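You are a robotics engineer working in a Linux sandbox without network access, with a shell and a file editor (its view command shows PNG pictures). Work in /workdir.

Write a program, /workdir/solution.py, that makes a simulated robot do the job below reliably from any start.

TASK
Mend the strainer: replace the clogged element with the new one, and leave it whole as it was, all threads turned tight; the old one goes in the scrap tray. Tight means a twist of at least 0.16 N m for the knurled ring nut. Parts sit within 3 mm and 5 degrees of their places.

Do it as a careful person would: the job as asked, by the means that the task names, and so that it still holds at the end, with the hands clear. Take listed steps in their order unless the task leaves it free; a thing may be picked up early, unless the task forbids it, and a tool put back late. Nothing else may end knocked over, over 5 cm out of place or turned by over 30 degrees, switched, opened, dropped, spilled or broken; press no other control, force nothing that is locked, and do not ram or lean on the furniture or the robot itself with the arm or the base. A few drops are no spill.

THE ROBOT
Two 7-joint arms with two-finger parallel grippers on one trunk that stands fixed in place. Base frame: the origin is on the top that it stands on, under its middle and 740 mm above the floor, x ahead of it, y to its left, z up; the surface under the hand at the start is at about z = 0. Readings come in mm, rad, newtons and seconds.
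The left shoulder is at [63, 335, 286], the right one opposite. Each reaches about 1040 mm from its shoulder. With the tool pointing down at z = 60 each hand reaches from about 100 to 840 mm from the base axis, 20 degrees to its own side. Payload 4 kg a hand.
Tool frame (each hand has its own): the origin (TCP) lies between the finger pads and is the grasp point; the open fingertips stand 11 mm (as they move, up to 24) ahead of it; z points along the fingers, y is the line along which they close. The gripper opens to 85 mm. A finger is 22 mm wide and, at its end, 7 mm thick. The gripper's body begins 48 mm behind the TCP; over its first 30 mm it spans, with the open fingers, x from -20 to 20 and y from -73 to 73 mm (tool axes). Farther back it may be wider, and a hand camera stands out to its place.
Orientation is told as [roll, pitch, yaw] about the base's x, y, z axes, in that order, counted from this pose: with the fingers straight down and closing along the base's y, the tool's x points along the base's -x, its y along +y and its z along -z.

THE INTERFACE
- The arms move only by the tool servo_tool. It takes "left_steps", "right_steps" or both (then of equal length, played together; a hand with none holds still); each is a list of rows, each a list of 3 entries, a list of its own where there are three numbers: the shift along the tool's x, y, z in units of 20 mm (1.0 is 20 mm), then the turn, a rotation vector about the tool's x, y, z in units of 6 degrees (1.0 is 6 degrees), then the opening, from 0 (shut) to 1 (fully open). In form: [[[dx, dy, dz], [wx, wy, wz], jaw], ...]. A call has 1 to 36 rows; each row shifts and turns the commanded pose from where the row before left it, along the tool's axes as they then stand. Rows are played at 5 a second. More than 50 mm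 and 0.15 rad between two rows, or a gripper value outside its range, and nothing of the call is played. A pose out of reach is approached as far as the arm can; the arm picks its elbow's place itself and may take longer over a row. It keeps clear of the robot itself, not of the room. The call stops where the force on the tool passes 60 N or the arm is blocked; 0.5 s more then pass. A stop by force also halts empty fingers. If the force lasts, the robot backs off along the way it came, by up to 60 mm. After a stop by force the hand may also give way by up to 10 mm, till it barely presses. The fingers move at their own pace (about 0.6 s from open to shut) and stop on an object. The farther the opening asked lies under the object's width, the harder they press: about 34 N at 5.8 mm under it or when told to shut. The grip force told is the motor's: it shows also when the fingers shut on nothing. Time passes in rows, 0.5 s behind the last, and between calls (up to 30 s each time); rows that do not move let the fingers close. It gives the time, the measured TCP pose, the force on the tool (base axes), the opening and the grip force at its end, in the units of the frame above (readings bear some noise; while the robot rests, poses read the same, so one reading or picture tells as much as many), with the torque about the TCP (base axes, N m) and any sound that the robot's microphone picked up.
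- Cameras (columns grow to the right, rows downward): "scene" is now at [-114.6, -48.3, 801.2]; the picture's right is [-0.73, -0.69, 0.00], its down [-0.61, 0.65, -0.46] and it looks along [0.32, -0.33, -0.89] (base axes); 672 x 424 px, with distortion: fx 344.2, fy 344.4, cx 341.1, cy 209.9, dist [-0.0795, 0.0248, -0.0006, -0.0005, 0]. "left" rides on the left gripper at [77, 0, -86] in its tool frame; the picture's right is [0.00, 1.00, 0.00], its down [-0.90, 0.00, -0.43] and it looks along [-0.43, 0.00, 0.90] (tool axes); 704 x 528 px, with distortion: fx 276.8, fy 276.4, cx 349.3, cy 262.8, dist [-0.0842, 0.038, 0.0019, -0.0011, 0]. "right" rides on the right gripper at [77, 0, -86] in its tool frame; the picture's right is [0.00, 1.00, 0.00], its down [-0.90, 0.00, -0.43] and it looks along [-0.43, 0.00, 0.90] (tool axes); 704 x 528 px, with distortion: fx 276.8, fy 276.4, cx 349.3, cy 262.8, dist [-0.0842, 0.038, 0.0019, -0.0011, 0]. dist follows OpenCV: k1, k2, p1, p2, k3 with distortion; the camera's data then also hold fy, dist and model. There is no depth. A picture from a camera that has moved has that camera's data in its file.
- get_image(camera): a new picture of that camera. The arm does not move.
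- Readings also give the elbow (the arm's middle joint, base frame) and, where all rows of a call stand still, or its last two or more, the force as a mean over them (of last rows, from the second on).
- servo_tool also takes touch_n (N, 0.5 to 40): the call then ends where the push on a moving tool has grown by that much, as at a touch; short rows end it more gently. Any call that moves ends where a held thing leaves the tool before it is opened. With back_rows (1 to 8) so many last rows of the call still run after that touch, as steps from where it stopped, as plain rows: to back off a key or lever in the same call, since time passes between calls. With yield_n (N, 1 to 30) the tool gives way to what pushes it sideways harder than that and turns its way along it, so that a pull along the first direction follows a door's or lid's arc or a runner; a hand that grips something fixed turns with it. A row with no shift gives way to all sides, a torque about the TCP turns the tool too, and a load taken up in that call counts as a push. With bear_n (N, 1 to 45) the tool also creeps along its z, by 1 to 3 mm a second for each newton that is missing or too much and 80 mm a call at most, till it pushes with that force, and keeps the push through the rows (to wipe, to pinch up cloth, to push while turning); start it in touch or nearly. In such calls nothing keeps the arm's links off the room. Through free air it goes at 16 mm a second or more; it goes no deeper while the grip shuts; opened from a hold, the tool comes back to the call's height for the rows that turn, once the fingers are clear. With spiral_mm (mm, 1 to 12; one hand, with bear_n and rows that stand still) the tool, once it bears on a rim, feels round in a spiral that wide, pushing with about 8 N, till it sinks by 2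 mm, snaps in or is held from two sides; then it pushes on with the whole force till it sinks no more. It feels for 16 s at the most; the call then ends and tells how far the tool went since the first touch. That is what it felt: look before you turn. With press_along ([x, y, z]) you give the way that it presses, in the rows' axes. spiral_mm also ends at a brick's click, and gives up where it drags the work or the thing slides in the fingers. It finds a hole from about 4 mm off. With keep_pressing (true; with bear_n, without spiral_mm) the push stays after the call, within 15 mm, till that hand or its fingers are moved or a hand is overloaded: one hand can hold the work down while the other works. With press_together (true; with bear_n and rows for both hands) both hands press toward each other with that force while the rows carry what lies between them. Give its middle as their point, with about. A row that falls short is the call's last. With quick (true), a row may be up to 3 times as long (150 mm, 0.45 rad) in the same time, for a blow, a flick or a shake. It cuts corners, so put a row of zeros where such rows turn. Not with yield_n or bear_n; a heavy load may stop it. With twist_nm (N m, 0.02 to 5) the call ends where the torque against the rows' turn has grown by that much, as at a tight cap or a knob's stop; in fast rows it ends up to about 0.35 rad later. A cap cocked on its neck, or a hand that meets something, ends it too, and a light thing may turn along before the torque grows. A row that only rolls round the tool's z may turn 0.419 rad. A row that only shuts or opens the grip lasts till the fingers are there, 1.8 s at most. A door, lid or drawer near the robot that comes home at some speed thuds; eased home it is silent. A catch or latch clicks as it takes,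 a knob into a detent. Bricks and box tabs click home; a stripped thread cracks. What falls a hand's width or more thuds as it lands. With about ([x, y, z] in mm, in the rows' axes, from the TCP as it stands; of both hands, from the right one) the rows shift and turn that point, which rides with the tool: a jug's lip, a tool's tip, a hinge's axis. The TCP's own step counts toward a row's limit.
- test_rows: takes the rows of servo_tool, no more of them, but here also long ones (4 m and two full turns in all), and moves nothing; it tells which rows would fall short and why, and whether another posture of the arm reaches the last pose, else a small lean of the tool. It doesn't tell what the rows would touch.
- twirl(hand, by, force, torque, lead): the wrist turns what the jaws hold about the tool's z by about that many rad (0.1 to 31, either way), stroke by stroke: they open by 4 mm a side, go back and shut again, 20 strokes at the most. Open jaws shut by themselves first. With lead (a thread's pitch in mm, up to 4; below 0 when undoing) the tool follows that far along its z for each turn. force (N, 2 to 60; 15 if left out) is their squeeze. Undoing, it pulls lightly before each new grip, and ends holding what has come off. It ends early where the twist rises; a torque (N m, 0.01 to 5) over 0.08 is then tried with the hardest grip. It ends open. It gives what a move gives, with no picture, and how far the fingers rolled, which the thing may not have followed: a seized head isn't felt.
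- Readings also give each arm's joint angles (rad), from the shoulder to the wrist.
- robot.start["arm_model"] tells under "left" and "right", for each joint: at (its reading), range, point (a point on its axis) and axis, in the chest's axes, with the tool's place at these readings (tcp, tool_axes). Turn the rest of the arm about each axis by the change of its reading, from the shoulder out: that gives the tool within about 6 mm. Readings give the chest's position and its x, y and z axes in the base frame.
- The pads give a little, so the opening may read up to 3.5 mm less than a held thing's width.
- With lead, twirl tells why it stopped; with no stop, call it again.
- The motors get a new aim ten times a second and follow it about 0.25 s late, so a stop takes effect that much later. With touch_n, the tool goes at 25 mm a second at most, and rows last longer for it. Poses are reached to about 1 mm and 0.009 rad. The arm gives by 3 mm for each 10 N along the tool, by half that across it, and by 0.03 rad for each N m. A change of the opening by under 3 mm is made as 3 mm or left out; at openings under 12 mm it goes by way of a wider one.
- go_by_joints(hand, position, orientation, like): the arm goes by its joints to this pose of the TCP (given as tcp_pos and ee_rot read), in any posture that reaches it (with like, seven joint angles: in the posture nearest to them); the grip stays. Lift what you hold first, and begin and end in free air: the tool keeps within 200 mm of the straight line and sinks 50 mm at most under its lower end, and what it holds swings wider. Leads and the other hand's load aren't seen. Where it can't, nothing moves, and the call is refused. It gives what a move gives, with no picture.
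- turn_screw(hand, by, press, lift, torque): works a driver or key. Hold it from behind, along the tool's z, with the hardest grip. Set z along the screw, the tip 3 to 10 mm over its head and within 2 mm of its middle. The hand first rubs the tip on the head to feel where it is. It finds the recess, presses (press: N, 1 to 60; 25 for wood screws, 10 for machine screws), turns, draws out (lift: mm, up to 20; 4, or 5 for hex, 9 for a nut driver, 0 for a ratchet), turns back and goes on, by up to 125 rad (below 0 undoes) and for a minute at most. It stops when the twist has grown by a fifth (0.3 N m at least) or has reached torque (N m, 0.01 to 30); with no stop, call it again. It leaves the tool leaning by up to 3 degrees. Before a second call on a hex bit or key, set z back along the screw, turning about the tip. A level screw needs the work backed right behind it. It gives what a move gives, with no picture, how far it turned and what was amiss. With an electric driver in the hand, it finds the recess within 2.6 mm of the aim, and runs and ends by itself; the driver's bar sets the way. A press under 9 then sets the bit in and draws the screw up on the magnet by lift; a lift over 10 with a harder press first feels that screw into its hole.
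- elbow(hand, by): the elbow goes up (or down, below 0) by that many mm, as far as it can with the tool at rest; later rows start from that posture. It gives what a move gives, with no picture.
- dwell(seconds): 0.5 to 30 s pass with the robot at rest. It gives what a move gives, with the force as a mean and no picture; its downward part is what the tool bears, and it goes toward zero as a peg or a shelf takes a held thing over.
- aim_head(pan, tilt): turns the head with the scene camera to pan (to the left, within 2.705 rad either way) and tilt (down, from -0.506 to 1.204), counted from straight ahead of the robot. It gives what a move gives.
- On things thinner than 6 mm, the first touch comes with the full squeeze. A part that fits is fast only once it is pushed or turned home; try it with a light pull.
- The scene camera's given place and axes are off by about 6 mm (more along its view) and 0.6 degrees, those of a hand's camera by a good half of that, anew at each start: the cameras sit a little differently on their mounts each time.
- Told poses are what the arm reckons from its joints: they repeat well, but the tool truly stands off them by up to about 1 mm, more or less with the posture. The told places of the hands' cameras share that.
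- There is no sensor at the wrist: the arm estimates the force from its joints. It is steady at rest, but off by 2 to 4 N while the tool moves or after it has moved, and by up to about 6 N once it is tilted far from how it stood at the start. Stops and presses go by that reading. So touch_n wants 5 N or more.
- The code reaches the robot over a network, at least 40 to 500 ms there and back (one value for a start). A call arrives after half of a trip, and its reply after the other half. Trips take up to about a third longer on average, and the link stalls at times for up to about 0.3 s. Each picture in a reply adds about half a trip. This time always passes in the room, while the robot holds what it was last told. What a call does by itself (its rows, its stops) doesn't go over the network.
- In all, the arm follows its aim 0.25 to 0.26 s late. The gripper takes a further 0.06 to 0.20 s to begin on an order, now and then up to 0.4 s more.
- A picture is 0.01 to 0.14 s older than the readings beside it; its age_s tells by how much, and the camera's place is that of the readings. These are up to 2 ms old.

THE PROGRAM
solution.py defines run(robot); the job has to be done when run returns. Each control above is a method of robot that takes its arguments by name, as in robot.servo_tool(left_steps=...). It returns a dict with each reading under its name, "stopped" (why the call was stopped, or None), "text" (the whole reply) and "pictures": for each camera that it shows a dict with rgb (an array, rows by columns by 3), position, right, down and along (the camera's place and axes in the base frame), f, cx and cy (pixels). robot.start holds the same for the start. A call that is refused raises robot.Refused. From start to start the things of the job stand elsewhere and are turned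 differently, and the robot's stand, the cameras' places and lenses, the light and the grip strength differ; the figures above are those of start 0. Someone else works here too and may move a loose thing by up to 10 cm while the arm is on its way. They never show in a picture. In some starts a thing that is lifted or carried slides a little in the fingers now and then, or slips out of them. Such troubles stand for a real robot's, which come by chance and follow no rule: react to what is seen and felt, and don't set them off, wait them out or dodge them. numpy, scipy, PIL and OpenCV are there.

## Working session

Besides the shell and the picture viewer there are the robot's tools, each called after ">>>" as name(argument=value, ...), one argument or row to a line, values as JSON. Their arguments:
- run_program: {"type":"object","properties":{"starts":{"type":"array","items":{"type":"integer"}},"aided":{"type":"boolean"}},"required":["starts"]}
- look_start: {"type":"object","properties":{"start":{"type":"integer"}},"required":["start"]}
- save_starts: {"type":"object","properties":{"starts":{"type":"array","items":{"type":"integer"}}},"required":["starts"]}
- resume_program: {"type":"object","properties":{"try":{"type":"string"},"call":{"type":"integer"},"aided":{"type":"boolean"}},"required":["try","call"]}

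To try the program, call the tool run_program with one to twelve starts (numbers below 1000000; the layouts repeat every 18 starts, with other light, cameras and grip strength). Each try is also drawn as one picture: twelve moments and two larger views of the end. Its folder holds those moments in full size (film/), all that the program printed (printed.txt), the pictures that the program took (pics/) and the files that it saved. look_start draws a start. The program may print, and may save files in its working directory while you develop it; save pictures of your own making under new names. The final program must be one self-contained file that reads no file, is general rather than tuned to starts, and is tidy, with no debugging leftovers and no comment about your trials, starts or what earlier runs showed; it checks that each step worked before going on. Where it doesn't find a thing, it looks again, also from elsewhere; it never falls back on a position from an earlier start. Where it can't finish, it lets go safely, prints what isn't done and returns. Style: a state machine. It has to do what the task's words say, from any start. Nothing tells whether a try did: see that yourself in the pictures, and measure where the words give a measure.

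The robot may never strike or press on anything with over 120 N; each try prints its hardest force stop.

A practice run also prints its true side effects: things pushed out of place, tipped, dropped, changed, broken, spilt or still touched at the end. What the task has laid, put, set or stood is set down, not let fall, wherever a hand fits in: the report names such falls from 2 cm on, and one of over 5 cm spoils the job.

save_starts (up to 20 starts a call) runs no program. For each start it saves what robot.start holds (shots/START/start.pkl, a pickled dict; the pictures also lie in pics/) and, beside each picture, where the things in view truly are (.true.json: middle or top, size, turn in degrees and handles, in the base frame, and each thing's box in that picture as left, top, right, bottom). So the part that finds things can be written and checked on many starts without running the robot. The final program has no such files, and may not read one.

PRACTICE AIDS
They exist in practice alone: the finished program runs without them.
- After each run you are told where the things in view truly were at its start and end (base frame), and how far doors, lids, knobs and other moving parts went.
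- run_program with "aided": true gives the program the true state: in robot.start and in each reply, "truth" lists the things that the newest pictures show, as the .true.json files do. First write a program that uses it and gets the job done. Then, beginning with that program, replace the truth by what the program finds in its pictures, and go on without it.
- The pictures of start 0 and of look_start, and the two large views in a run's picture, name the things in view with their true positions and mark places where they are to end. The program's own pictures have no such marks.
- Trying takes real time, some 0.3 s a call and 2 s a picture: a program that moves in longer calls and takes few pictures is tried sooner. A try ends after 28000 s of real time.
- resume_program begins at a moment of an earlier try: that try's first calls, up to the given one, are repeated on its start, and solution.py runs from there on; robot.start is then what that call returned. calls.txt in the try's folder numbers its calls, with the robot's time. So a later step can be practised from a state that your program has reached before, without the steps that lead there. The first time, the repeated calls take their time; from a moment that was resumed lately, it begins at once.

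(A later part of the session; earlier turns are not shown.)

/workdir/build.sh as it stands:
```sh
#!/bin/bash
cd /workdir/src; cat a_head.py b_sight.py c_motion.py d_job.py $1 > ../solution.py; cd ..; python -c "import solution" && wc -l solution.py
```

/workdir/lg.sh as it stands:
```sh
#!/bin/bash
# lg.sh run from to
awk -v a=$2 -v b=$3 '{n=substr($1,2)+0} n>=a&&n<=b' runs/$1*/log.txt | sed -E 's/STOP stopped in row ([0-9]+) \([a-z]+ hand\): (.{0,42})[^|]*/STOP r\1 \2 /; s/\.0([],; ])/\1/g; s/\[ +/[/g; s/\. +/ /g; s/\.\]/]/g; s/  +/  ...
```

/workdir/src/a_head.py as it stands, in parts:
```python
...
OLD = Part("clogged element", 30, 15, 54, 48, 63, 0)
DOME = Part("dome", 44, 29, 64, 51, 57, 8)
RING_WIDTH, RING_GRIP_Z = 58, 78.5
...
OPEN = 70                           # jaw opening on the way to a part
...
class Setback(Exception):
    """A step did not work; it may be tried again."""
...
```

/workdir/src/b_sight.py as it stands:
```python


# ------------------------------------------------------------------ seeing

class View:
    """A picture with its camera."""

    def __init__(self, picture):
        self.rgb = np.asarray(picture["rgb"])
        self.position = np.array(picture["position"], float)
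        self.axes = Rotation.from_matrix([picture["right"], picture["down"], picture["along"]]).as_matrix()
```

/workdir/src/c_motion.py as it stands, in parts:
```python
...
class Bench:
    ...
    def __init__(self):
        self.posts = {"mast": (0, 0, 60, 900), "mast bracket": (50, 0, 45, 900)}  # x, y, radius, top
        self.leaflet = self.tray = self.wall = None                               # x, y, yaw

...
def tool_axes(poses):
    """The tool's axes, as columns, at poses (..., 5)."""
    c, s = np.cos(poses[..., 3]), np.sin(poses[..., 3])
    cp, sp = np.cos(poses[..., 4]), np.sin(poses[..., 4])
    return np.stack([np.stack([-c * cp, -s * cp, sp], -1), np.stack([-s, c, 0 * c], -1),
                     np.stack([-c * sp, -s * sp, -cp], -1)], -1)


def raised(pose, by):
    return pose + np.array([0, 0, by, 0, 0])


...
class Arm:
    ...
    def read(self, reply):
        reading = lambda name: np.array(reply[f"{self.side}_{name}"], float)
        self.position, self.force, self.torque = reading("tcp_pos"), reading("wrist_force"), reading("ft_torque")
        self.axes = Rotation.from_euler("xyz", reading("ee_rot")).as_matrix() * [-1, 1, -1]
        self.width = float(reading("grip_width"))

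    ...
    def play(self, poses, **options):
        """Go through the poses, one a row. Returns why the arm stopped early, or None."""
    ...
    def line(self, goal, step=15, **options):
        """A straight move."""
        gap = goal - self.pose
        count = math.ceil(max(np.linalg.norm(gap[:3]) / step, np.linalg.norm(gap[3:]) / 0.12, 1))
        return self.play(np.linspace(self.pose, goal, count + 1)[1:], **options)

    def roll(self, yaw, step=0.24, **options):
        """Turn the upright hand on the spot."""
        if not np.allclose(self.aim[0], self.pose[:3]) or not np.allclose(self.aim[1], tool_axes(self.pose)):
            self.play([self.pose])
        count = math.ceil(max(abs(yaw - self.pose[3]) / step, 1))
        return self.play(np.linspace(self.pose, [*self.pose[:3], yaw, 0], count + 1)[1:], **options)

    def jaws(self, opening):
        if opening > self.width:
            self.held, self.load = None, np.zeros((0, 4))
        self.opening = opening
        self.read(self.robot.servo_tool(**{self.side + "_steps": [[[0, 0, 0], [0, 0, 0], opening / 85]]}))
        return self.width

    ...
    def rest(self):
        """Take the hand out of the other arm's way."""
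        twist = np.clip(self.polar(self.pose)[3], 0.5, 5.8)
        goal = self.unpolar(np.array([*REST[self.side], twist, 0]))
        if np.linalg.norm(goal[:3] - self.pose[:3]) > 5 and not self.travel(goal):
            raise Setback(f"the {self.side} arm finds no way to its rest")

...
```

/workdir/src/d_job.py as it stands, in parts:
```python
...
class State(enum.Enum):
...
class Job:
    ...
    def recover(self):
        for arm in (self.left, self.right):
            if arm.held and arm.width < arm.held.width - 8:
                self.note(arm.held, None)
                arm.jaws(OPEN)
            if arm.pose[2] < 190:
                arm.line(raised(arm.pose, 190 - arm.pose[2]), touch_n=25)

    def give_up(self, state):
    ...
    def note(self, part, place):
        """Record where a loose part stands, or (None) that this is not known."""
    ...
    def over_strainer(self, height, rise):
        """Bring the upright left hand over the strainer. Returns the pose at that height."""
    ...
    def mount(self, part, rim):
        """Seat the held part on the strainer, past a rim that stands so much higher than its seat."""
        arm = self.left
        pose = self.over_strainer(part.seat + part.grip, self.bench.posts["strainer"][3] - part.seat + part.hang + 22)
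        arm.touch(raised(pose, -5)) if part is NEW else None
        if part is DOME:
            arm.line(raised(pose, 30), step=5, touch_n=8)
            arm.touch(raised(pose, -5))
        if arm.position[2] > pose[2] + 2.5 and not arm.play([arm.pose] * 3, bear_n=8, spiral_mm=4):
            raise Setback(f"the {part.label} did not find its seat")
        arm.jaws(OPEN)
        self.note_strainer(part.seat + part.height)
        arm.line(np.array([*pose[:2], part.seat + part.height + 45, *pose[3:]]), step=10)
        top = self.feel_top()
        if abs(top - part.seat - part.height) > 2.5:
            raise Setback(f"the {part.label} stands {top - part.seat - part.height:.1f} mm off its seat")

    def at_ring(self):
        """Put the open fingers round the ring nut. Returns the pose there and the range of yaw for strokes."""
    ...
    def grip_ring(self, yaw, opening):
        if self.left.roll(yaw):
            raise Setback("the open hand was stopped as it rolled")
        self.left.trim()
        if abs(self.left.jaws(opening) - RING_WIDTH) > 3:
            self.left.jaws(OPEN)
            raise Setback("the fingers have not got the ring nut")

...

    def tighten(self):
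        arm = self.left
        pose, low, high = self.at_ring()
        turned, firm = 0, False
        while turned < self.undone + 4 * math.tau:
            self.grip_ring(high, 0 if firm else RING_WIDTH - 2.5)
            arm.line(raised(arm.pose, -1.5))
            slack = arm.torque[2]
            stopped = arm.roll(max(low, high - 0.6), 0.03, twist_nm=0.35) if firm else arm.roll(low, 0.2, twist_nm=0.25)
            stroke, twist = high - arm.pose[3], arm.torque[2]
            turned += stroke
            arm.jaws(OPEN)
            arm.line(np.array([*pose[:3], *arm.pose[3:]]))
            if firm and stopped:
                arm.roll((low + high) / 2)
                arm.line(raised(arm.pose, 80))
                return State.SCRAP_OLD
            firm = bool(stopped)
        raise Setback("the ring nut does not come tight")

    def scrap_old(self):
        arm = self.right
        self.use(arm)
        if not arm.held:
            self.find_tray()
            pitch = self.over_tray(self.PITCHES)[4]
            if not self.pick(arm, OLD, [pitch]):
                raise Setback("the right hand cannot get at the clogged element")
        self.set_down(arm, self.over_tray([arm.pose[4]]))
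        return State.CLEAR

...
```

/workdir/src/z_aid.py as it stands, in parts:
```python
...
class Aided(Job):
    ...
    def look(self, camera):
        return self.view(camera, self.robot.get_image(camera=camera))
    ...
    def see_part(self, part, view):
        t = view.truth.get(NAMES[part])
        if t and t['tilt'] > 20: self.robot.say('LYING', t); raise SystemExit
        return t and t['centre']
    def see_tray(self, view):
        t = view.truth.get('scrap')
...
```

```bash
cd /workdir/src && python - <<'EOF'
s=open('c_motion.py').read()
s=s.replace('''{"mast": (0, 0, 60, 900), "mast bracket": (50, 0, 45, 900)}  # x, y, radius, top''','''{"mast": (-10, 0, 35, 900), "mast foot": (15, 0, 68, 105)}   # x, y, radius, top''')
s=s.replace('''        self.pose, self.held''','''XX''')
s=s.replace('''        if not np.allclose(self.aim[0], self.pose[:3]) or not np.allclose(self.aim[1], tool_axes(self.pose)):
            self.play([self.pose])
        count = math.ceil(max(abs(yaw - self.pose[3]) / step, 1))
        return self.play(np.linspace(self.pose, [*self.pose[:3], yaw, 0], count + 1)[1:], **options)
''','''        count = math.ceil(max(abs(yaw - self.pose[3]) / step, 1))
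        return self.play(np.linspace(self.pose, [*self.pose[:3], yaw, 0], count + 1), **options)
''')
open('c_motion.py','w').write(s)
s=open('d_job.py').read()
i=s.index("    def tighten(self):"); j=s.index("    def scrap_old(self):")
s=s[:i]+'''    def tighten(self):
        arm = self.left
        pose, low, high = self.at_ring()
        turned = 0
        while turned < self.undone + 4 * math.tau:
            self.grip_ring(high, RING_WIDTH - 2.5)
            arm.line(raised(arm.pose, -1.5))
            stopped = arm.roll(low, 0.2, twist_nm=0.3)
            turned += high - arm.pose[3]
            stalled = stopped or arm.torque[2] > 0.3
            arm.jaws(OPEN)
            arm.line(np.array([*pose[:3], *arm.pose[3:]]))
            if stalled and self.proves_tight(np.clip(arm.pose[3], low + 0.6, high)):
                arm.roll((low + high) / 2)
                arm.line(raised(arm.pose, 80))
                return State.SCRAP_OLD
        raise Setback("the ring nut does not come tight")

    def proves_tight(self, yaw):
        """Turn the ring nut on in small steps; it is tight once it bears a twist while the hand is at rest."""
        arm = self.left
        self.grip_ring(yaw, 0)
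        slack, twists = arm.torque[2], []
        while len(twists) < 10 and sum(twist > 0.4 for twist in twists) < 3:
            arm.roll(arm.pose[3] - 0.05)
            twists.append(arm.torque[2] - max(slack, 0))
        arm.jaws(OPEN)
        return sum(twist > 0.4 for twist in twists) >= 3

'''+s[j:]
s=s.replace('''                self.note(arm.held, None)
                arm.jaws(OPEN)
            if arm.pose[2] < 190:
                arm.line(raised(arm.pose, 190 - arm.pose[2]), touch_n=25)
''','''                lost = arm.held
                arm.jaws(OPEN)
                if arm.pose[2] < 170:
                    arm.line(raised(arm.pose, 170 - arm.pose[2]), touch_n=25)
                self.note(lost, self.see_part(lost, self.look(arm.side)))
            if arm.pose[2] < 170:
                arm.line(raised(arm.pose, 170 - arm.pose[2]), touch_n=25)
''')
s=s.replace('''        arm = self.left
        if not arm.held:
            arm.jaws(OPEN)
            pose = self.over_strainer(DOME''','''        arm = self.left
        if DOME in self.places:
            return State.PULL_OLD
        if not arm.held:
            arm.jaws(OPEN)
            pose = self.over_strainer(DOME''')
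s=s.replace('''        arm = self.left
        if not arm.held:
            arm.jaws(OPEN)
            pose = self.over_strainer(OLD''','''        arm = self.left
        if OLD in self.places:
            return State.FIT_NEW
        if not arm.held:
            arm.jaws(OPEN)
            pose = self.over_strainer(OLD''')
open('d_job.py','w').write(s)
s=open('z_aid.py').read()
s=s.replace("        return t and t['centre']\n","        return t['centre'] if t and t['foot_top_z'][0] < 10 else None\n")
open('z_aid.py','w').write(s)
EOF
../build.sh z_aid.py
```

```text
848 solution.py
```

>>> run_program(
  starts=[1,2,3,4,6,8,9,10,12,14,16,17],
  aided=true,
)

```text
start 1: the program ran to its end; ended at 533 s after 302 calls; force stops 0; side effects: none; picture: runs/015_start1/film.png
truly, at the start (base frame, mm): new element middle [205.0, -72.0, 27.0], turned -112.0 degrees; clear strainer dome middle [168.0, -185.0, 89.0], turned -45.0 degrees; knurled ring nut middle [168.0, -185.0, 57.0], turned -45.0 degrees; clogged element middle [168.0, -185.0, 90.0], turned -45.0 degrees; scrap top [839.0, -250.0, 4.0], turned 48.0 degrees; shop paper roll middle [508.0, -581.0, 115.0], turned 49.0 degrees; strainer leaflet middle [491.0, -143.0, 133.0], turned -50.0 degrees
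truly, at the end (base frame, mm): new element middle [169.0, -185.0, 90.0], turned -121.0 degrees; clear strainer dome middle [168.0, -186.0, 89.0], turned -46.0 degrees; knurled ring nut middle [168.0, -185.0, 57.0], turned 126.0 degrees; clogged element middle [839.0, -250.0, 31.0], turned -11.0 degrees
The strainer is mended.

start 2: the program ran to its end; ended at 661 s after 320 calls; force stops 0; side effects: none; picture: runs/015_start2/film.png
truly, at the start (base frame, mm): new element middle [235.0, -380.0, 27.0], turned 130.0 degrees; clear strainer dome middle [168.0, -185.0, 89.0], turned -45.0 degrees; knurled ring nut middle [168.0, -185.0, 57.0], turned -45.0 degrees; clogged element middle [168.0, -185.0, 90.0], turned -45.0 degrees; shop paper roll middle [508.0, -581.0, 115.0], turned 49.0 degrees; strainer leaflet middle [531.0, -111.0, 133.0], turned -40.0 degrees
truly, at the end (base frame, mm): new element middle [169.0, -186.0, 90.0], turned 113.0 degrees; clear strainer dome middle [168.0, -185.0, 89.0], turned -44.0 degrees; knurled ring nut middle [168.0, -185.0, 57.0], turned -30.0 degrees; clogged element middle [816.0, -302.0, 31.0], turned -67.0 degrees
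The strainer is mended.

start 3: the program ran to its end; ended at 750 s after 362 calls; force stops 0; side effects: none; picture: runs/015_start3/film.png
truly, at the start (base frame, mm): new element middle [323.0, -349.0, 27.0], turned -159.0 degrees; clear strainer dome middle [204.0, -221.0, 89.0], turned -45.0 degrees; knurled ring nut middle [204.0, -221.0, 57.0], turned -45.0 degrees; clogged element middle [204.0, -221.0, 90.0], turned -45.0 degrees; scrap top [869.0, -346.0, 4.0], turned 57.0 degrees; shop paper roll middle [543.0, -616.0, 115.0], turned 49.0 degrees; strainer leaflet middle [492.0, -201.0, 133.0], turned -25.0 degrees
truly, at the end (base frame, mm): new element middle [203.0, -221.0, 90.0], turned -158.0 degrees; clear strainer dome middle [204.0, -221.0, 89.0], turned -45.0 degrees; knurled ring nut middle [204.0, -221.0, 57.0], turned 149.0 degrees; clogged element middle [858.0, -362.0, 31.0], turned -102.0 degrees
The strainer is mended.

start 4: the program ran to its end; ended at 588 s after 330 calls; force stops 0; side effects: none; picture: runs/015_start4/film.png
truly, at the start (base frame, mm): new element middle [249.0, -366.0, 27.0], turned -73.0 degrees; clear strainer dome middle [168.0, -256.0, 89.0], turned -45.0 degrees; knurled ring nut middle [168.0, -256.0, 57.0], turned -45.0 degrees; clogged element middle [168.0, -256.0, 90.0], turned -45.0 degrees; scrap top [806.0, -374.0, 4.0], turned 60.0 degrees; strainer leaflet middle [456.0, -190.0, 133.0], turned -26.0 degrees; shop paper roll middle [508.0, -652.0, 115.0], turned 49.0 degrees
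truly, at the end (base frame, mm): new element middle [168.0, -256.0, 90.0], turned -78.0 degrees; clear strainer dome middle [168.0, -256.0, 89.0], turned -18.0 degrees; knurled ring nut middle [168.0, -256.0, 57.0], turned 176.0 degrees; clogged element middle [808.0, -376.0, 31.0], turned 54.0 degrees; scrap top [806.0, -374.0, 4.0], turned 60.0 degrees
Setback while trying to put the clogged element in the scrap tray: the fingers have not got the clogged element
The strainer is mended.

start 6: the program ran to its end; ended at 741 s after 368 calls; force stops 0; side effects: none; picture: runs/015_start6/film.png
truly, at the start (base frame, mm): new element middle [393.0, -430.0, 27.0], turned 164.0 degrees; clear strainer dome middle [133.0, -221.0, 89.0], turned -45.0 degrees; knurled ring nut middle [133.0, -221.0, 57.0], turned -45.0 degrees; clogged element middle [133.0, -221.0, 90.0], turned -45.0 degrees; scrap top [678.0, -371.0, 4.0], turned 65.0 degrees; shop paper roll middle [473.0, -616.0, 115.0], turned 49.0 degrees; strainer leaflet middle [396.0, -86.0, 133.0], turned -63.0 degrees; scrap tray middle [678.0, -371.0, 15.0], turned 65.0 degrees
truly, at the end (base frame, mm): new element middle [133.0, -220.0, 90.0], turned -156.0 degrees; clear strainer dome middle [133.0, -221.0, 89.0], turned -46.0 degrees; knurled ring nut middle [133.0, -221.0, 57.0], turned -32.0 degrees; clogged element middle [679.0, -370.0, 31.0], turned -102.0 degrees; scrap top [678.0, -371.0, 4.0], turned 65.0 degrees; strainer leaflet middle [396.0, -86.0, 133.0], turned -63.0 degrees
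Setback while trying to bring the new element within reach: the new element has left the right hand
The strainer is mended.

start 8: the program ran to its end; ended at 1593 s after 1167 calls; force stops 0; side effects: none; picture: runs/015_start8/film.png
truly, at the start (base frame, mm): new element middle [49.0, -216.0, 27.0], turned -174.0 degrees; clear strainer dome middle [98.0, -115.0, 89.0], turned -45.0 degrees; knurled ring nut middle [98.0, -115.0, 57.0], turned -45.0 degrees; clogged element middle [98.0, -115.0, 90.0], turned -45.0 degrees; shop paper roll middle [437.0, -510.0, 115.0], turned 49.0 degrees; strainer leaflet middle [433.0, -131.0, 133.0], turned -56.0 degrees; scrap tray middle [771.0, -254.0, 15.0], turned 38.0 degrees
truly, at the end (base frame, mm): new element middle [98.0, -114.0, 90.0], turned 177.0 degrees; clear strainer dome middle [97.0, -115.0, 89.0], turned -53.0 degrees; knurled ring nut middle [98.0, -115.0, 57.0], turned -42.0 degrees; strainer leaflet middle [433.0, -131.0, 133.0], turned -56.0 degrees
Setback while trying to tighten the ring nut: the ring nut does not come tight
The strainer is mended.

start 9: the program ran to its end; ended at 546 s after 304 calls; force stops 0; side effects: none; picture: runs/015_start9/film.png
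truly, at the start (base frame, mm): new element middle [311.0, -409.0, 27.0], turned -66.0 degrees; clear strainer dome middle [168.0, -256.0, 89.0], turned -45.0 degrees; knurled ring nut middle [168.0, -256.0, 57.0], turned -45.0 degrees; clogged element middle [168.0, -256.0, 90.0], turned -45.0 degrees; scrap top [845.0, -404.0, 4.0], turned 69.0 degrees; shop paper roll middle [508.0, -652.0, 115.0], turned 49.0 degrees; strainer leaflet middle [480.0, -285.0, 133.0], turned -38.0 degrees
truly, at the end (base frame, mm): new element middle [168.0, -256.0, 90.0], turned 10.0 degrees; clear strainer dome middle [168.0, -256.0, 89.0], turned -32.0 degrees; knurled ring nut middle [168.0, -256.0, 57.0], turned -18.0 degrees; clogged element middle [848.0, -403.0, 31.0], turned 137.0 degrees
The strainer is mended.

start 10: the program ran to its end; ended at 12 s after 24 calls; force stops 0; side effects: none; picture: runs/015_start10/film.png
truly, at the start (base frame, mm): new element middle [184.0, -173.0, 27.0], turned -89.0 degrees; clear strainer dome middle [62.0, -150.0, 89.0], turned -45.0 degrees; knurled ring nut middle [62.0, -150.0, 57.0], turned -45.0 degrees; clogged element middle [62.0, -150.0, 90.0], turned -45.0 degrees; scrap top [708.0, -215.0, 4.0], turned 59.0 degrees; shop paper roll middle [402.0, -546.0, 115.0], turned 49.0 degrees; strainer leaflet middle [404.0, -68.0, 133.0], turned -60.0 degrees
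truly, at the end (base frame, mm): new element middle [184.0, -173.0, 27.0], turned -89.0 degrees; clear strainer dome middle [62.0, -150.0, 89.0], turned -45.0 degrees; knurled ring nut middle [62.0, -150.0, 57.0], turned -45.0 degrees; clogged element middle [62.0, -150.0, 90.0], turned -45.0 degrees; strainer leaflet middle [404.0, -68.0, 133.0], turned -60.0 degrees
Setback while trying to locate the strainer: the left hand finds no way to the strainer
Setback while trying to locate the strainer: the left hand finds no way to the strainer
Setback while trying to locate the strainer: the left hand finds no way to the strainer
Setback while trying to locate the strainer: the left hand finds no way to the strainer
Setback while trying to locate the strainer: the left hand finds no way to the strainer
Setback while trying to locate the strainer: the left hand finds no way to the strainer
Not done: locate the strainer

start 12: the program ran to its end; ended at 727 s after 382 calls; force stops 0; side effects: none; picture: runs/015_start12/film.png
truly, at the start (base frame, mm): new element middle [344.0, -457.0, 27.0], turned -73.0 degrees; clear strainer dome middle [239.0, -256.0, 89.0], turned -45.0 degrees; knurled ring nut middle [239.0, -256.0, 57.0], turned -45.0 degrees; clogged element middle [239.0, -256.0, 90.0], turned -45.0 degrees; scrap top [860.0, -430.0, 4.0], turned 47.0 degrees; strainer leaflet middle [607.0, -212.0, 133.0], turned -64.0 degrees; shop paper roll middle [578.0, -652.0, 115.0], turned 49.0 degrees
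truly, at the end (base frame, mm): new element middle [239.0, -256.0, 90.0], turned -50.0 degrees; clear strainer dome middle [239.0, -256.0, 89.0], turned -45.0 degrees; knurled ring nut middle [239.0, -256.0, 57.0], turned -35.0 degrees; clogged element middle [862.0, -429.0, 31.0], turned -95.0 degrees
The strainer is mended.

start 14: the program ran to its end; ended at 693 s after 315 calls; force stops 0; side effects: none; picture: runs/015_start14/film.png
truly, at the start (base frame, mm): new element middle [332.0, -212.0, 27.0], turned -28.0 degrees; clear strainer dome middle [168.0, -185.0, 89.0], turned -45.0 degrees; knurled ring nut middle [168.0, -185.0, 57.0], turned -45.0 degrees; clogged element middle [168.0, -185.0, 90.0], turned -45.0 degrees; scrap top [801.0, -239.0, 4.0], turned 35.0 degrees; shop paper roll middle [508.0, -581.0, 115.0], turned 49.0 degrees; strainer leaflet middle [513.0, -16.0, 133.0], turned -27.0 degrees
truly, at the end (base frame, mm): new element middle [168.0, -185.0, 90.0], turned -43.0 degrees; clear strainer dome middle [168.0, -186.0, 89.0], turned -46.0 degrees; knurled ring nut middle [168.0, -185.0, 57.0], turned 147.0 degrees; clogged element middle [801.0, -239.0, 31.0], turned 145.0 degrees; scrap top [801.0, -239.0, 4.0], turned 35.0 degrees; strainer leaflet middle [513.0, -16.0, 133.0], turned -27.0 degrees
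Setback while trying to put the clogged element in the scrap tray: the fingers have not got the clogged element
The strainer is mended.

start 16: the program ran to its end; ended at 681 s after 339 calls; force stops 0; side effects: none; picture: runs/015_start16/film.png
truly, at the start (base frame, mm): new element middle [142.0, -301.0, 27.0], turned 96.0 degrees; clear strainer dome middle [204.0, -221.0, 89.0], turned -45.0 degrees; knurled ring nut middle [204.0, -221.0, 57.0], turned -45.0 degrees; clogged element middle [204.0, -221.0, 90.0], turned -45.0 degrees; scrap top [803.0, -394.0, 4.0], turned 59.0 degrees; shop paper roll middle [543.0, -616.0, 115.0], turned 49.0 degrees; strainer leaflet middle [541.0, -218.0, 133.0], turned -49.0 degrees
truly, at the end (base frame, mm): new element middle [204.0, -221.0, 90.0], turned 75.0 degrees; clear strainer dome middle [203.0, -221.0, 89.0], turned -54.0 degrees; knurled ring nut middle [204.0, -221.0, 57.0], turned -39.0 degrees; clogged element middle [803.0, -394.0, 31.0], turned 20.0 degrees
The strainer is mended.

start 17: the program ran to its end; ended at 97 s after 181 calls; force stops 0; side effects: none; picture: runs/015_start17/film.png
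truly, at the start (base frame, mm): clear strainer dome middle [62.0, -221.0, 89.0], turned -45.0 degrees; knurled ring nut middle [62.0, -221.0, 57.0], turned -45.0 degrees; clogged element middle [62.0, -221.0, 90.0], turned -45.0 degrees; scrap top [628.0, -405.0, 4.0], turned 37.0 degrees; shop paper roll middle [402.0, -617.0, 115.0], turned 49.0 degrees; strainer leaflet middle [354.0, -245.0, 133.0], turned -37.0 degrees; scrap tray middle [628.0, -405.0, 15.0], turned 37.0 degrees
truly, at the end (base frame, mm): new element middle [169.0, -436.0, 27.0], turned 125.0 degrees; clear strainer dome middle [62.0, -221.0, 89.0], turned -45.0 degrees; knurled ring nut middle [62.0, -221.0, 57.0], turned -45.0 degrees; clogged element middle [62.0, -221.0, 90.0], turned -45.0 degrees; strainer leaflet middle [354.0, -245.0, 133.0], turned -37.0 degrees
Setback while trying to undo the ring nut: the hand has no room to roll over the strainer
Setback while trying to undo the ring nut: the hand has no room to roll over the strainer
Setback while trying to undo the ring nut: the hand has no room to roll over the strainer
Setback while trying to undo the ring nut: the hand has no room to roll over the strainer
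Setback while trying to undo the ring nut: the hand has no room to roll over the strainer
Setback while trying to undo the ring nut: the hand has no room to roll over the strainer
Not done: undo the ring nut
```

```bash
cd /workdir; for s in 4 14 6; do echo "== $s"; n=$(grep -m1 '!!!!!' runs/015_start$s/log.txt | cut -d' ' -f1 | tr -d '#'); ./lg.sh 015_start$s/ $((n-7)) $((n+7)) 400 2>/dev/null | head -0; awk -v a=$((n-7)) -v b=$((n+7)) '{n=substr($1,2)+0} n>=a&&n<=b' runs/015_start$s/log.txt | sed -E 's/; cle[^;]*; knu[^;]*//; s/\. +/ /g; s/  +/ /g' | cut -c1-300; done
```

```text
== 4
#289 [519] R 1 [806.5, -374.2, 118.1] [-0.005, 0.176, 3.081] F [-0.9, 1.1, -1.2] Tz -0.01 w 70.4 g 0.1 q3 0.044 | new [ 168 -256 90.] y-78 t0; clo [ 308 -296 27.] y-34 t0
#291 [525] R 27 [308.7, -296.1, 112.7] [-0.004, 0.174, 1.588] F [1.1, 1.1, -0.1] Tz -0.02 w 70.4 g 0.1 q3 0.675 | new [ 168 -256 90.] y-78 t0; clo [ 308 -296 27.] y-34 t0
#292 [525] pic right | new [ 168 -256 90.] y-78 t0; clo [ 308 -296 27.] y-34 t0
#293 [529] R 14 {'touch_n': 12} [308.4, -296.5, 46.4] [-0.002, 0.176, 1.588] F [-0.6, 1.4, -0.2] Tz 0.03 w 70.4 g 0.0 q3 0.475 | new [ 168 -256 90.] y-78 t0; clo [ 289 -374 27.] y-36 t0
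#294 [530] R 1 [308.4, -296.5, 46.6] [-0.002, 0.174, 1.588] F [-0.5, 1.3, -0.1] Tz 0.04 w 0.0 g 34.9 q3 0.475 | new [ 168 -256 90.] y-78 t0; clo [ 289 -374 27.] y-36 t0
#295 [532] R 1 [308.4, -296.5, 46.6] [-0.002, 0.174, 1.588] F [-0.5, 1.6, -0.2] Tz 0.04 w 70.0 g 0.0 q3 0.473 | new [ 168 -256 90.] y-78 t0; clo [ 289 -374 27.] y-36 t0
#296 [534] R 5 [308.7, -296.7, 112.1] [-0.004, 0.174, 1.588] F [-0.8, 0.4, -0.3] Tz 0.04 w 70.0 g 0.0 q3 0.691 | new [ 168 -256 90.] y-78 t0; clo [ 289 -374 27.] y-36 t0
#296 [534] !!!!! Setback('the fingers have not got the clogged element')
#296 [534] ----- cpu 0.7
#296 [534] RECOVER
#297 [534] pic scene | new [ 168 -256 90.] y-78 t0; clo [ 289 -374 27.] y-36 t0
#298 [537] R 4 {'touch_n': 25} [308.1, -296.6, 169.1] [-0.004, 0.174, 1.588] F [-0.3, 1.1, -0.6] Tz 0.18 w 70.4 g 0.1 q3 0.75 | new [ 168 -256 90.] y-78 t0; clo [ 289 -374 27.] y-36 t0
#299 [537] pic left | new [ 168 -256 90.] y-78 t0; clo [ 289 -374 27.] y-36 t0
#300 [537] pic right | new [ 168 -256 90.] y-78 t0; clo [ 289 -374 27.] y-36 t0
#300 [537] ===== SCRAP_OLD
#302 [541] R 14 [299.9, -330.2, 329.6] [-0.002, 0.002, 3.141] F [-0.1, 0.6, 0.8] Tz -0.07 w 70.4 g 0.0 q3 0.883 | new [ 168 -256 90.] y-78 t0; clo [ 289 -374 27.] y-36 t0
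#303 [541] pic right | new [ 168 -256 90.] y-78 t0; clo [ 289 -374 27.] y-36 t0
== 14
#273 [598] R 1 [791.0, -232.9, 117.0] [0.0, 0.174, 2.541] F [0.4, 0.0, -1.8] Tz -0.07 w 70.6 g 0.1 q3 0.145 | new [ 168 -185 90.] y-43 t0; clo [168 -26 27.] y-40 t0
#275 [604] R 22 [167.8, -25.1, 113.0] [0.005, 0.175, -2.632] F [1.0, 0.2, -0.9] Tz 0.0 w 70.6 g 0.0 q3 -0.12 | new [ 168 -185 90.] y-43 t0; clo [168 -26 27.] y-40 t0
#276 [604] pic right | new [ 168 -185 90.] y-43 t0; clo [168 -26 27.] y-40 t0
#277 [609] R 14 {'touch_n': 12} [168.0, -24.5, 48.1] [0.003, 0.173, -2.637] F [0.7, 0.8, 0.0] Tz 0.19 w 70.6 g 0.0 q3 0.07 | new [ 168 -185 90.] y-43 t0; clo [124 -74 27.] y-36 t0
#278 [611] R 1 [167.9, -24.4, 47.6] [-0.004, 0.176, -2.637] F [1.4, 0.8, -1.1] Tz 0.05 w 0.0 g 27.6 q3 0.08 | new [ 168 -185 90.] y-43 t0; clo [124 -74 27.] y-36 t0
#279 [612] R 1 [167.9, -24.5, 47.6] [-0.004, 0.176, -2.637] F [1.4, 0.8, -1.0] Tz 0.05 w 69.8 g 0.0 q3 0.08 | new [ 168 -185 90.] y-43 t0; clo [124 -74 27.] y-36 t0
#280 [614] R 5 [169.1, -23.7, 113.1] [-0.006, 0.176, -2.637] F [0.6, 0.4, -0.7] Tz -0.1 w 69.8 g 0.1 q3 -0.12 | new [ 168 -185 90.] y-43 t0; clo [124 -74 27.] y-36 t0
#280 [614] !!!!! Setback('the fingers have not got the clogged element')
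#280 [614] ----- cpu 0.7
#280 [614] RECOVER
#281 [614] pic scene | new [ 168 -185 90.] y-43 t0; clo [124 -74 27.] y-36 t0
#282 [618] R 4 {'touch_n': 25} [168.9, -23.7, 169.7] [-0.006, 0.176, -2.637] F [1.4, 0.3, -0.9] Tz -0.08 w 69.8 g 0.0 q3 -0.187 | new [ 168 -185 90.] y-43 t0; clo [124 -74 27.] y-36 t0
#283 [618] pic left | new [ 168 -185 90.] y-43 t0; clo [124 -74 27.] y-36 t0
#284 [618] pic right | new [ 168 -185 90.] y-43 t0; clo [124 -74 27.] y-36 t0
#284 [618] ===== SCRAP_OLD
#286 [624] R 11 [300.1, -329.4, 329.5] [0.0, 0.005, 3.14] F [0.6, 0.1, -0.7] Tz 0.06 w 69.8 g 0.0 q3 0.463 | new [ 168 -185 90.] y-43 t0; clo [124 -74 27.] y-36 t0
#287 [624] pic right | new [ 168 -185 90.] y-43 t0; clo [124 -74 27.] y-36 t0
== 6
#135 [263] R 19 [392.3, -428.2, 110.3] [-0.003, 0.002, 0.199] F [-2.9, -0.5, 2.2] Tz 0.13 w 70.3 g 0.0 q3 0.63 | new [ 393 -430 27.] y164 t0; clo [193 -81 27.] y-35 t0
#136 [263] pic right | new [ 393 -430 27.] y164 t0; clo [193 -81 27.] y-35 t0
#137 [267] R 13 {'touch_n': 12} [392.2, -429.4, 45.4] [0.002, 0.002, 0.199] F [-1.3, -1.3, 1.4] Tz 0.09 w 70.3 g 0.0 q3 0.482 | new [ 393 -430 27.] y164 t0; clo [193 -81 27.] y-35 t0
#138 [268] R 1 [392.0, -429.3, 45.3] [0.002, 0.0, 0.199] F [-1.2, -1.4, 1.9] Tz 0.08 w 29.6 g 21.8 q3 0.48 | new [ 393 -429 27.] y163 t0; clo [193 -81 27.] y-35 t0
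#139 [271] R 9 [392.6, -429.8, 110.0] [0.002, 0.0, 0.199] F [-2.8, -0.3, 0.0] Tz -0.12 w 29.6 g 21.9 q3 0.639 | new [ 394 -429 92.] y163 t0; clo [193 -81 27.] y-35 t0
#141 [273] R 16 [370.5, -351.5, 110.4] [0.004, 0.021, 0.44] F [-1.1, -0.7, 1.8] Tz -0.03 w 0.0 g 17.6 q3 0.599 STOP stopped in row 5 (right hand): the held thing left the tool; the commanded pose is now the measured one | new [ 384 -387 27.] y167 t0; clo [193 -81 27.] y-35 t0
#141 [273] !!!!! Slipped('the new element has left the right hand')
#141 [273] ----- cpu 0.6
#141 [273] RECOVER
#142 [273] pic scene | new [ 384 -387 27.] y167 t0; clo [193 -81 27.] y-35 t0
#143 [275] R 1 [370.5, -351.4, 110.2] [0.007, 0.021, 0.438] F [-1.5, -0.8, 0.8] Tz -0.04 w 70.3 g 0.0 q3 0.597 | new [ 384 -387 27.] y167 t0; clo [193 -81 27.] y-35 t0
#144 [278] R 4 {'touch_n': 25} [370.6, -351.6, 170.3] [0.007, 0.019, 0.438] F [-2.1, -0.8, 0.7] Tz -0.09 w 70.3 g 0.1 q3 0.679 | new [ 384 -387 27.] y167 t0; clo [193 -81 27.] y-35 t0
#145 [278] pic right | new [ 384 -387 27.] y167 t0; clo [193 -81 27.] y-35 t0
#146 [278] pic left | new [ 384 -387 27.] y167 t0; clo [193 -81 27.] y-35 t0
#147 [278] pic right | new [ 384 -387 27.] y167 t0; clo [193 -81 27.] y-35 t0
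#147 [278] ===== FETCH_NEW
#148 [281] R 1 [370.4, -351.7, 170.0] [0.007, 0.021, 0.438] F [-2.2, -0.7, 0.7] Tz -0.08 w 70.3 g 0.1 q3 0.679 | new [ 384 -387 27.] y167 t0; clo [193 -81 27.] y-35 t0
```

```bash
cd /workdir; cat > lg.sh <<'EOF'
#!/bin/bash
# lg.sh run from to width
awk -v a=$2 -v b=$3 '{n=substr($1,2)+0} n>=a&&n<=b' runs/$1/log.txt | sed -E 's/STOP stopped in row ([0-9]+) \([a-z]+ hand\): (.{0,42})[^|]*/STOP r\1 \2 /; s/\.0([],; ])/\1/g; s/\[ +/[/g; s/\. +/ /g; s/\.\]/]/g; s/  +/ /g' | cut -c1-${4:-260}
EOF
echo 10; ./lg.sh 015_start10 5 12 260; echo 17; ./lg.sh 015_start17 20 55 230 | sed -E 's/\| (new|cle).*//' ; echo 8; grep -E "=====|!!!!" runs/015_start8/log.txt;  grep -E "twist_nm" runs/015_start8/log.txt | sed -E 's/\| new.*knu/| knu/; s/; clo.*//; s/STOP[^|]*/STOP/; s/F \[[^]]*\]//' | sed -n '1,3p;20,42p' | cut -c1-200
```

```text
10
#5 [7] pic scene | new [184 -173 27] y-89 t0; cle [62 -150 89] y-45 t0; knu [62 -150 57] y-45 t0; clo [62 -150 90] y-45 t0
#6 [7] pic scene | new [184 -173 27] y-89 t0; cle [62 -150 89] y-45 t0; knu [62 -150 57] y-45 t0; clo [62 -150 90] y-45 t0
#6 [7] ----- cpu 0.2
#6 [7] ===== LOCATE
#6 [7] !!!!! Setback('the left hand finds no way to the strainer')
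#6 [7] ----- cpu 0.0
#6 [7] RECOVER
#7 [7] pic scene | new [184 -173 27] y-89 t0; cle [62 -150 89] y-45 t0; knu [62 -150 57] y-45 t0; clo [62 -150 90] y-45 t0
#8 [7] pic left | new [184 -173 27] y-89 t0; cle [62 -150 89] y-45 t0; knu [62 -150 57] y-45 t0; clo [62 -150 90] y-45 t0
#9 [7] pic right | new [184 -173 27] y-89 t0; cle [62 -150 89] y-45 t0; knu [62 -150 57] y-45 t0; clo [62 -150 90] y-45 t0
#9 [7] ===== LOCATE
#9 [7] !!!!! Setback('the left hand finds no way to the strainer')
#9 [7] ----- cpu 0.0
#9 [7] RECOVER
#10 [7] pic scene | new [184 -173 27] y-89 t0; cle [62 -150 89] y-45 t0; knu [62 -150 57] y-45 t0; clo [62 -150 90] y-45 t0
#11 [7] pic left | new [184 -173 27] y-89 t0; cle [62 -150 89] y-45 t0; knu [62 -150 57] y-45 t0; clo [62 -150 90] y-45 t0
#12 [7] pic right | new [184 -173 27] y-89 t0; cle [62 -150 89] y-45 t0; knu [62 -150 57] y-45 t0; clo [62 -150 90] y-45 t0
#12 [7] ===== LOCATE
#12 [7] !!!!! Setback('the left hand finds no way to the strainer')
#12 [7] ----- cpu 0.0
#12 [7] RECOVER
17
#21 [40] L 5 [61.8, -219.6, 170.5] [-0.002, -0.002, -1.832] F [0.2, 1.3, -0.6] Tz 0.07 w 85.1 g 0 q3 0.716 
#22 [40] pic left 
#24 [42] L 3 [62.3, -220, 170.4] [-0.002, 0, -2.07] F [-0.2, -0.5, 0.4] Tz -0.01 w 85.1 g 0.2 q3 0.653 
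#25 [42] pic left 
#25 [42] ----- cpu 0.8
#25 [42] ===== UNSCREW
#26 [44] L 1 [62.3, -220, 170.3] [-0.002, -0.002, -2.068] F [-0.3, -0.5, 0.7] Tz -0.01 w 70.3 g 0.2 q3 0.653 
#28 [45] L 1 [62.1, -220.8, 159.3] [-0.002, 0, -2.068] F [0.2, 0.2, 0.8] Tz 0.05 w 70.3 g 0 q3 0.646 
#29 [46] L 1 [62.1, -220.7, 159] [-0.002, -0.002, -2.068] F [0.2, 0.2, 0.8] Tz 0.05 w 70.3 g 0.1 q3 0.646 
#30 [46] test left hand would fall short: row 1, 2, 3, 4, 5, 6, 7, 8, 9, 10, 11, 12 (row 1: the arm would meet the other arm; short by 0 mm and 1.449 rad; another posture of the arm reaches the last pose)
#31 [46] test left hand would fall short: row 1, 2, 3, 4, 5 (row 1: the arm would meet the other arm; short by 0 mm and 1.449 rad; another posture of the arm reaches the last pose)
#32 [46] test left hand would fall short: row 1, 2, 3, 4, 5 (row 1: the arm would meet the other arm; short by 0 mm and 1.449 rad; another posture of the arm reaches the last pose)
#33 [46] test left hand would fall short: row 3, 4, 5, 6, 7, 8, 9, 10 (row 3: the arm would meet the other arm; short by 0 mm and 0.052 rad; another posture of the arm reaches the last pose)
#34 [46] test left hand would fall short: row 3, 4 (row 3: the arm would meet the other arm; short by 0 mm and 0.052 rad; another posture of the arm reaches the last pose)
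#35 [46] test left hand would fall short: row 3, 4, 5 (row 3: the arm would meet the other arm; short by 0 mm and 0.052 rad; another posture of the arm reaches the last pose)
#36 [46] test left hand would fall short: row 1, 2, 3, 4, 5, 6, 7, 8, 9, 10, 11, 12, 13 (row 1: the arm would meet the other arm; short by 0 mm and 1.449 rad; another posture of the arm reaches the last pose)
#37 [46] test left hand would fall short: row 1, 2, 3, 4, 5 (row 1: the arm would meet the other arm; short by 0 mm and 1.449 rad; another posture of the arm reaches the last pose)
#38 [46] test left hand would fall short: row 1, 2, 3, 4, 5 (row 1: the arm would meet the other arm; short by 0 mm and 1.449 rad; another posture of the arm reaches the last pose)
#39 [46] test left hand would fall short: row 3, 4, 5, 6, 7, 8, 9, 10 (row 3: the arm would meet the other arm; short by 0 mm and 0.052 rad; another posture of the arm reaches the last pose)
#40 [46] test left hand would fall short: row 3, 4 (row 3: the arm would meet the other arm; short by 0 mm and 0.052 rad; another posture of the arm reaches the last pose)
#41 [46] test left hand would fall short: row 3, 4, 5 (row 3: the arm would meet the other arm; short by 0 mm and 0.052 rad; another posture of the arm reaches the last pose)
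#42 [46] test left hand would fall short: row 1, 2, 3, 4, 5, 6, 7, 8, 9, 10, 11, 12, 13, 14, 15, 16 (row 1: the arm would meet the other arm; short by 0 mm and 1.449 rad; another posture of the arm reaches the la
#43 [46] test left hand would fall short: row 1, 2, 3, 4, 5 (row 1: the arm would meet the other arm; short by 0 mm and 1.449 rad; another posture of the arm reaches the last pose)
#44 [46] test left hand would fall short: row 1, 2, 3, 4, 5 (row 1: the arm would meet the other arm; short by 0 mm and 1.449 rad; another posture of the arm reaches the last pose)
#45 [46] test left hand would fall short: row 3, 4, 5, 6, 7, 8, 9, 10 (row 3: the arm would meet the other arm; short by 0 mm and 0.052 rad; another posture of the arm reaches the last pose)
#46 [46] test left hand would fall short: row 3, 4 (row 3: the arm would meet the other arm; short by 0 mm and 0.052 rad; another posture of the arm reaches the last pose)
#47 [46] test left hand would fall short: row 3, 4, 5 (row 3: the arm would meet the other arm; short by 0 mm and 0.052 rad; another posture of the arm reaches the last pose)
#47 [46] !!!!! Setback('the hand has no room to roll over the strainer')
#47 [46] ----- cpu 0.2
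#47 [46] RECOVER
#48 [46] pic scene 
#49 [51] L 1 {'touch_n': 25} [62.6, -220.1, 170.9] [-0.002, -0.002, -2.068] F [-0.6, 0.6, -0.4] Tz -0.09 w 70.3 g 0 q3 0.651 
#50 [51] pic left 
#51 [51] pic right 
#51 [51] ===== UNSCREW
#52 [53] L 1 [62.5, -220.2, 170.4] [-0.002, -0.002, -2.068] F [-0.7, 0.4, -0.3] Tz -0.1 w 70.3 g 0.1 q3 0.649 
#54 [54] L 1 [62.3, -220.8, 158.5] [-0.002, 0, -2.068] F [0.9, 0.5, 1] Tz -0.03 w 70.3 g 0 q3 0.642 
#55 [55] L 1 [62.2, -220.7, 159] [-0.002, -0.002, -2.059] F [0.4, 0.5, 1.2] Tz -0.03 w 70.3 g 0.1 q3 0.646 
8
#0 [0] ===== SURVEY
#6 [8] ===== LOCATE
#18 [29] ===== UNSCREW
#99 [192] ===== LIFT_DOME
#114 [218] ===== PULL_OLD
#128 [244] ===== FIT_NEW
#148 [285] ===== FIT_DOME
#168 [320] ===== TIGHTEN
#1082 [1464] !!!!! Setback('the ring nut does not come tight')
#1086 [1469] ===== TIGHTEN
#1133 [1525] ===== SCRAP_OLD
#1165 [1586] ===== CLEAR
#179 [338] L 17 {'twist_nm': 0.3} [96.7, -114.2, 77.3] [-0.002, 0.002, -0.52]  Tz -0.09 w 58.0 g 19.6 q3 -0.546   | knu [  98. -115.   65.] y138 t0
#185 [351] L 17 {'twist_nm': 0.3} [97.0, -114.3, 77.5] [0.0, 0.002, -0.519]  Tz -0.16 w 58.0 g 19.7 q3 -0.546   | knu [  98. -115.   64.] y-44 t0
#191 [363] L 17 {'twist_nm': 0.3} [96.8, -114.2, 77.3] [-0.002, 0.0, -0.524]  Tz -0.07 w 58.0 g 18.6 q3 -0.565   | knu [  98. -115.   63.] y134 t0
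#397 [655] L 17 {'twist_nm': 0.3} [97.6, -114.5, 77.8] [0.002, 0.002, 1.187]  Tz -0.21 w 57.6 g 18.8 q3 -0.278 STOP| knu [  98. -115.   57.] y-42 t0
#416 [678] L 17 {'twist_nm': 0.3} [97.8, -114.7, 77.5] [-0.004, 0.0, 2.491]  Tz -0.22 w 57.6 g 19.1 q3 0.066 STOP| knu [  98. -115.   57.] y-42 t0
#435 [699] L 17 {'twist_nm': 0.3} [98.5, -115.0, 77.7] [0.0, -0.002, 2.484]  Tz -0.44 w 57.6 g 18.5 q3 0.047 STOP| knu [  98. -115.   57.] y-32 t0
#454 [720] L 17 {'twist_nm': 0.3} [97.6, -114.7, 77.8] [-0.001, -0.002, 2.237]  Tz -0.35 w 57.6 g 19.0 q3 -0.031 STOP| knu [  98. -115.   57.] y-42 t0
#473 [742] L 17 {'twist_nm': 0.3} [98.7, -115.4, 77.7] [-0.002, 0.0, 2.482]  Tz -0.39 w 58.0 g 17.8 q3 0.024 STOP| knu [  98. -115.   57.] y-36 t0
#492 [763] L 17 {'twist_nm': 0.3} [98.1, -115.0, 77.9] [-0.004, 0.0, 2.456]  Tz -0.38 w 57.6 g 18.1 q3 0.007 STOP| knu [  98. -115.   57.] y-33 t0
#511 [785] L 17 {'twist_nm': 0.3} [98.0, -114.8, 77.7] [0.004, 0.005, 2.498]  Tz -0.29 w 58.0 g 4.4 q3 0.009 STOP| knu [  98. -115.   57.] y-34 t0
#530 [807] L 17 {'twist_nm': 0.3} [97.9, -114.9, 77.7] [-0.002, -0.003, 2.206]  Tz -0.28 w 58.0 g 19.2 q3 -0.084 STOP| knu [  98. -115.   57.] y-42 t0
#549 [829] L 17 {'twist_nm': 0.3} [98.0, -114.5, 78.3] [0.004, -0.002, 2.489]  Tz -0.1 w 58.0 g 19.0 q3 -0.016 STOP| knu [  98. -115.   57.] y-41 t0
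#568 [850] L 17 {'twist_nm': 0.3} [98.1, -115.3, 77.0] [-0.003, -0.003, 2.452]  Tz -0.32 w 58.0 g 18.8 q3 -0.03 STOP| knu [  98. -115.   57.] y-40 t0
#587 [872] L 17 {'twist_nm': 0.3} [98.3, -115.0, 77.6] [0.002, 0.0, 2.464]  Tz -0.48 w 57.6 g 18.4 q3 -0.035 STOP| knu [  98. -115.   57.] y-33 t0
#606 [898] L 17 {'twist_nm': 0.3} [98.5, -115.0, 77.8] [0.0, -0.005, -0.506]  Tz 0.06 w 58.0 g 19.1 q3 -0.836   | knu [  98. -115.   57.] y-42 t0
#612 [907] L 17 {'twist_nm': 0.3} [98.7, -115.2, 78.2] [-0.005, 0.005, 2.482]  Tz -0.31 w 58.0 g 18.3 q3 -0.049 STOP| knu [  98. -115.   57.] y-35 t0
#631 [929] L 17 {'twist_nm': 0.3} [97.8, -115.1, 78.0] [-0.002, -0.003, 2.477]  Tz -0.43 w 58.0 g 18.7 q3 -0.061 STOP| knu [  98. -115.   57.] y-35 t0
#650 [950] L 17 {'twist_nm': 0.3} [97.9, -114.9, 77.5] [-0.002, -0.002, 2.494]  Tz -0.28 w 57.6 g 18.9 q3 -0.059 STOP| knu [  98. -115.   57.] y-33 t0
#669 [972] L 17 {'twist_nm': 0.3} [98.0, -114.8, 77.6] [-0.004, -0.002, 2.491]  Tz -0.46 w 58.0 g 18.7 q3 -0.065 STOP| knu [  98. -115.   57.] y-33 t0
#688 [997] L 17 {'twist_nm': 0.3} [98.4, -115.1, 77.7] [0.0, 0.002, -0.513]  Tz 0.14 w 58.0 g 19.5 q3 -0.867   | knu [  98. -115.   57.] y-42 t0
#694 [1011] L 17 {'twist_nm': 0.3} [98.0, -114.8, 77.9] [0.0, 0.002, -0.51]  Tz 0.11 w 58.0 g 18.5 q3 -0.874   | knu [  98. -115.   57.] y-42 t0
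#700 [1020] L 17 {'twist_nm': 0.3} [97.9, -115.0, 77.5] [0.0, -0.002, 2.482]  Tz -0.35 w 57.6 g 18.9 q3 -0.087 STOP| knu [  98. -115.   57.] y-33 t0
#719 [1041] L 17 {'twist_nm': 0.3} [98.4, -115.0, 77.6] [0.002, 0.002, 2.49]  Tz -0.29 w 57.6 g 18.9 q3 -0.086 STOP| knu [  98. -115.   57.] y-33 t0
#738 [1063] L 17 {'twist_nm': 0.3} [98.7, -115.5, 77.9] [-0.004, 0.002, 2.44]  Tz -0.37 w 57.6 g 18.4 q3 -0.098 STOP| knu [  98. -115.   57.] y-35 t0
#757 [1089] L 17 {'twist_nm': 0.3} [99.2, -115.4, 76.9] [-0.005, -0.002, -0.503]  Tz 0.09 w 58.0 g 19.8 q3 -0.88   | knu [  98. -115.   57.] y-42 t0
#763 [1098] L 17 {'twist_nm': 0.3} [98.3, -115.1, 77.9] [0.0, 0.0, 2.466]  Tz -0.21 w 58.0 g 19.2 q3 -0.101 STOP| knu [  98. -115.   57.] y-41 t0
```

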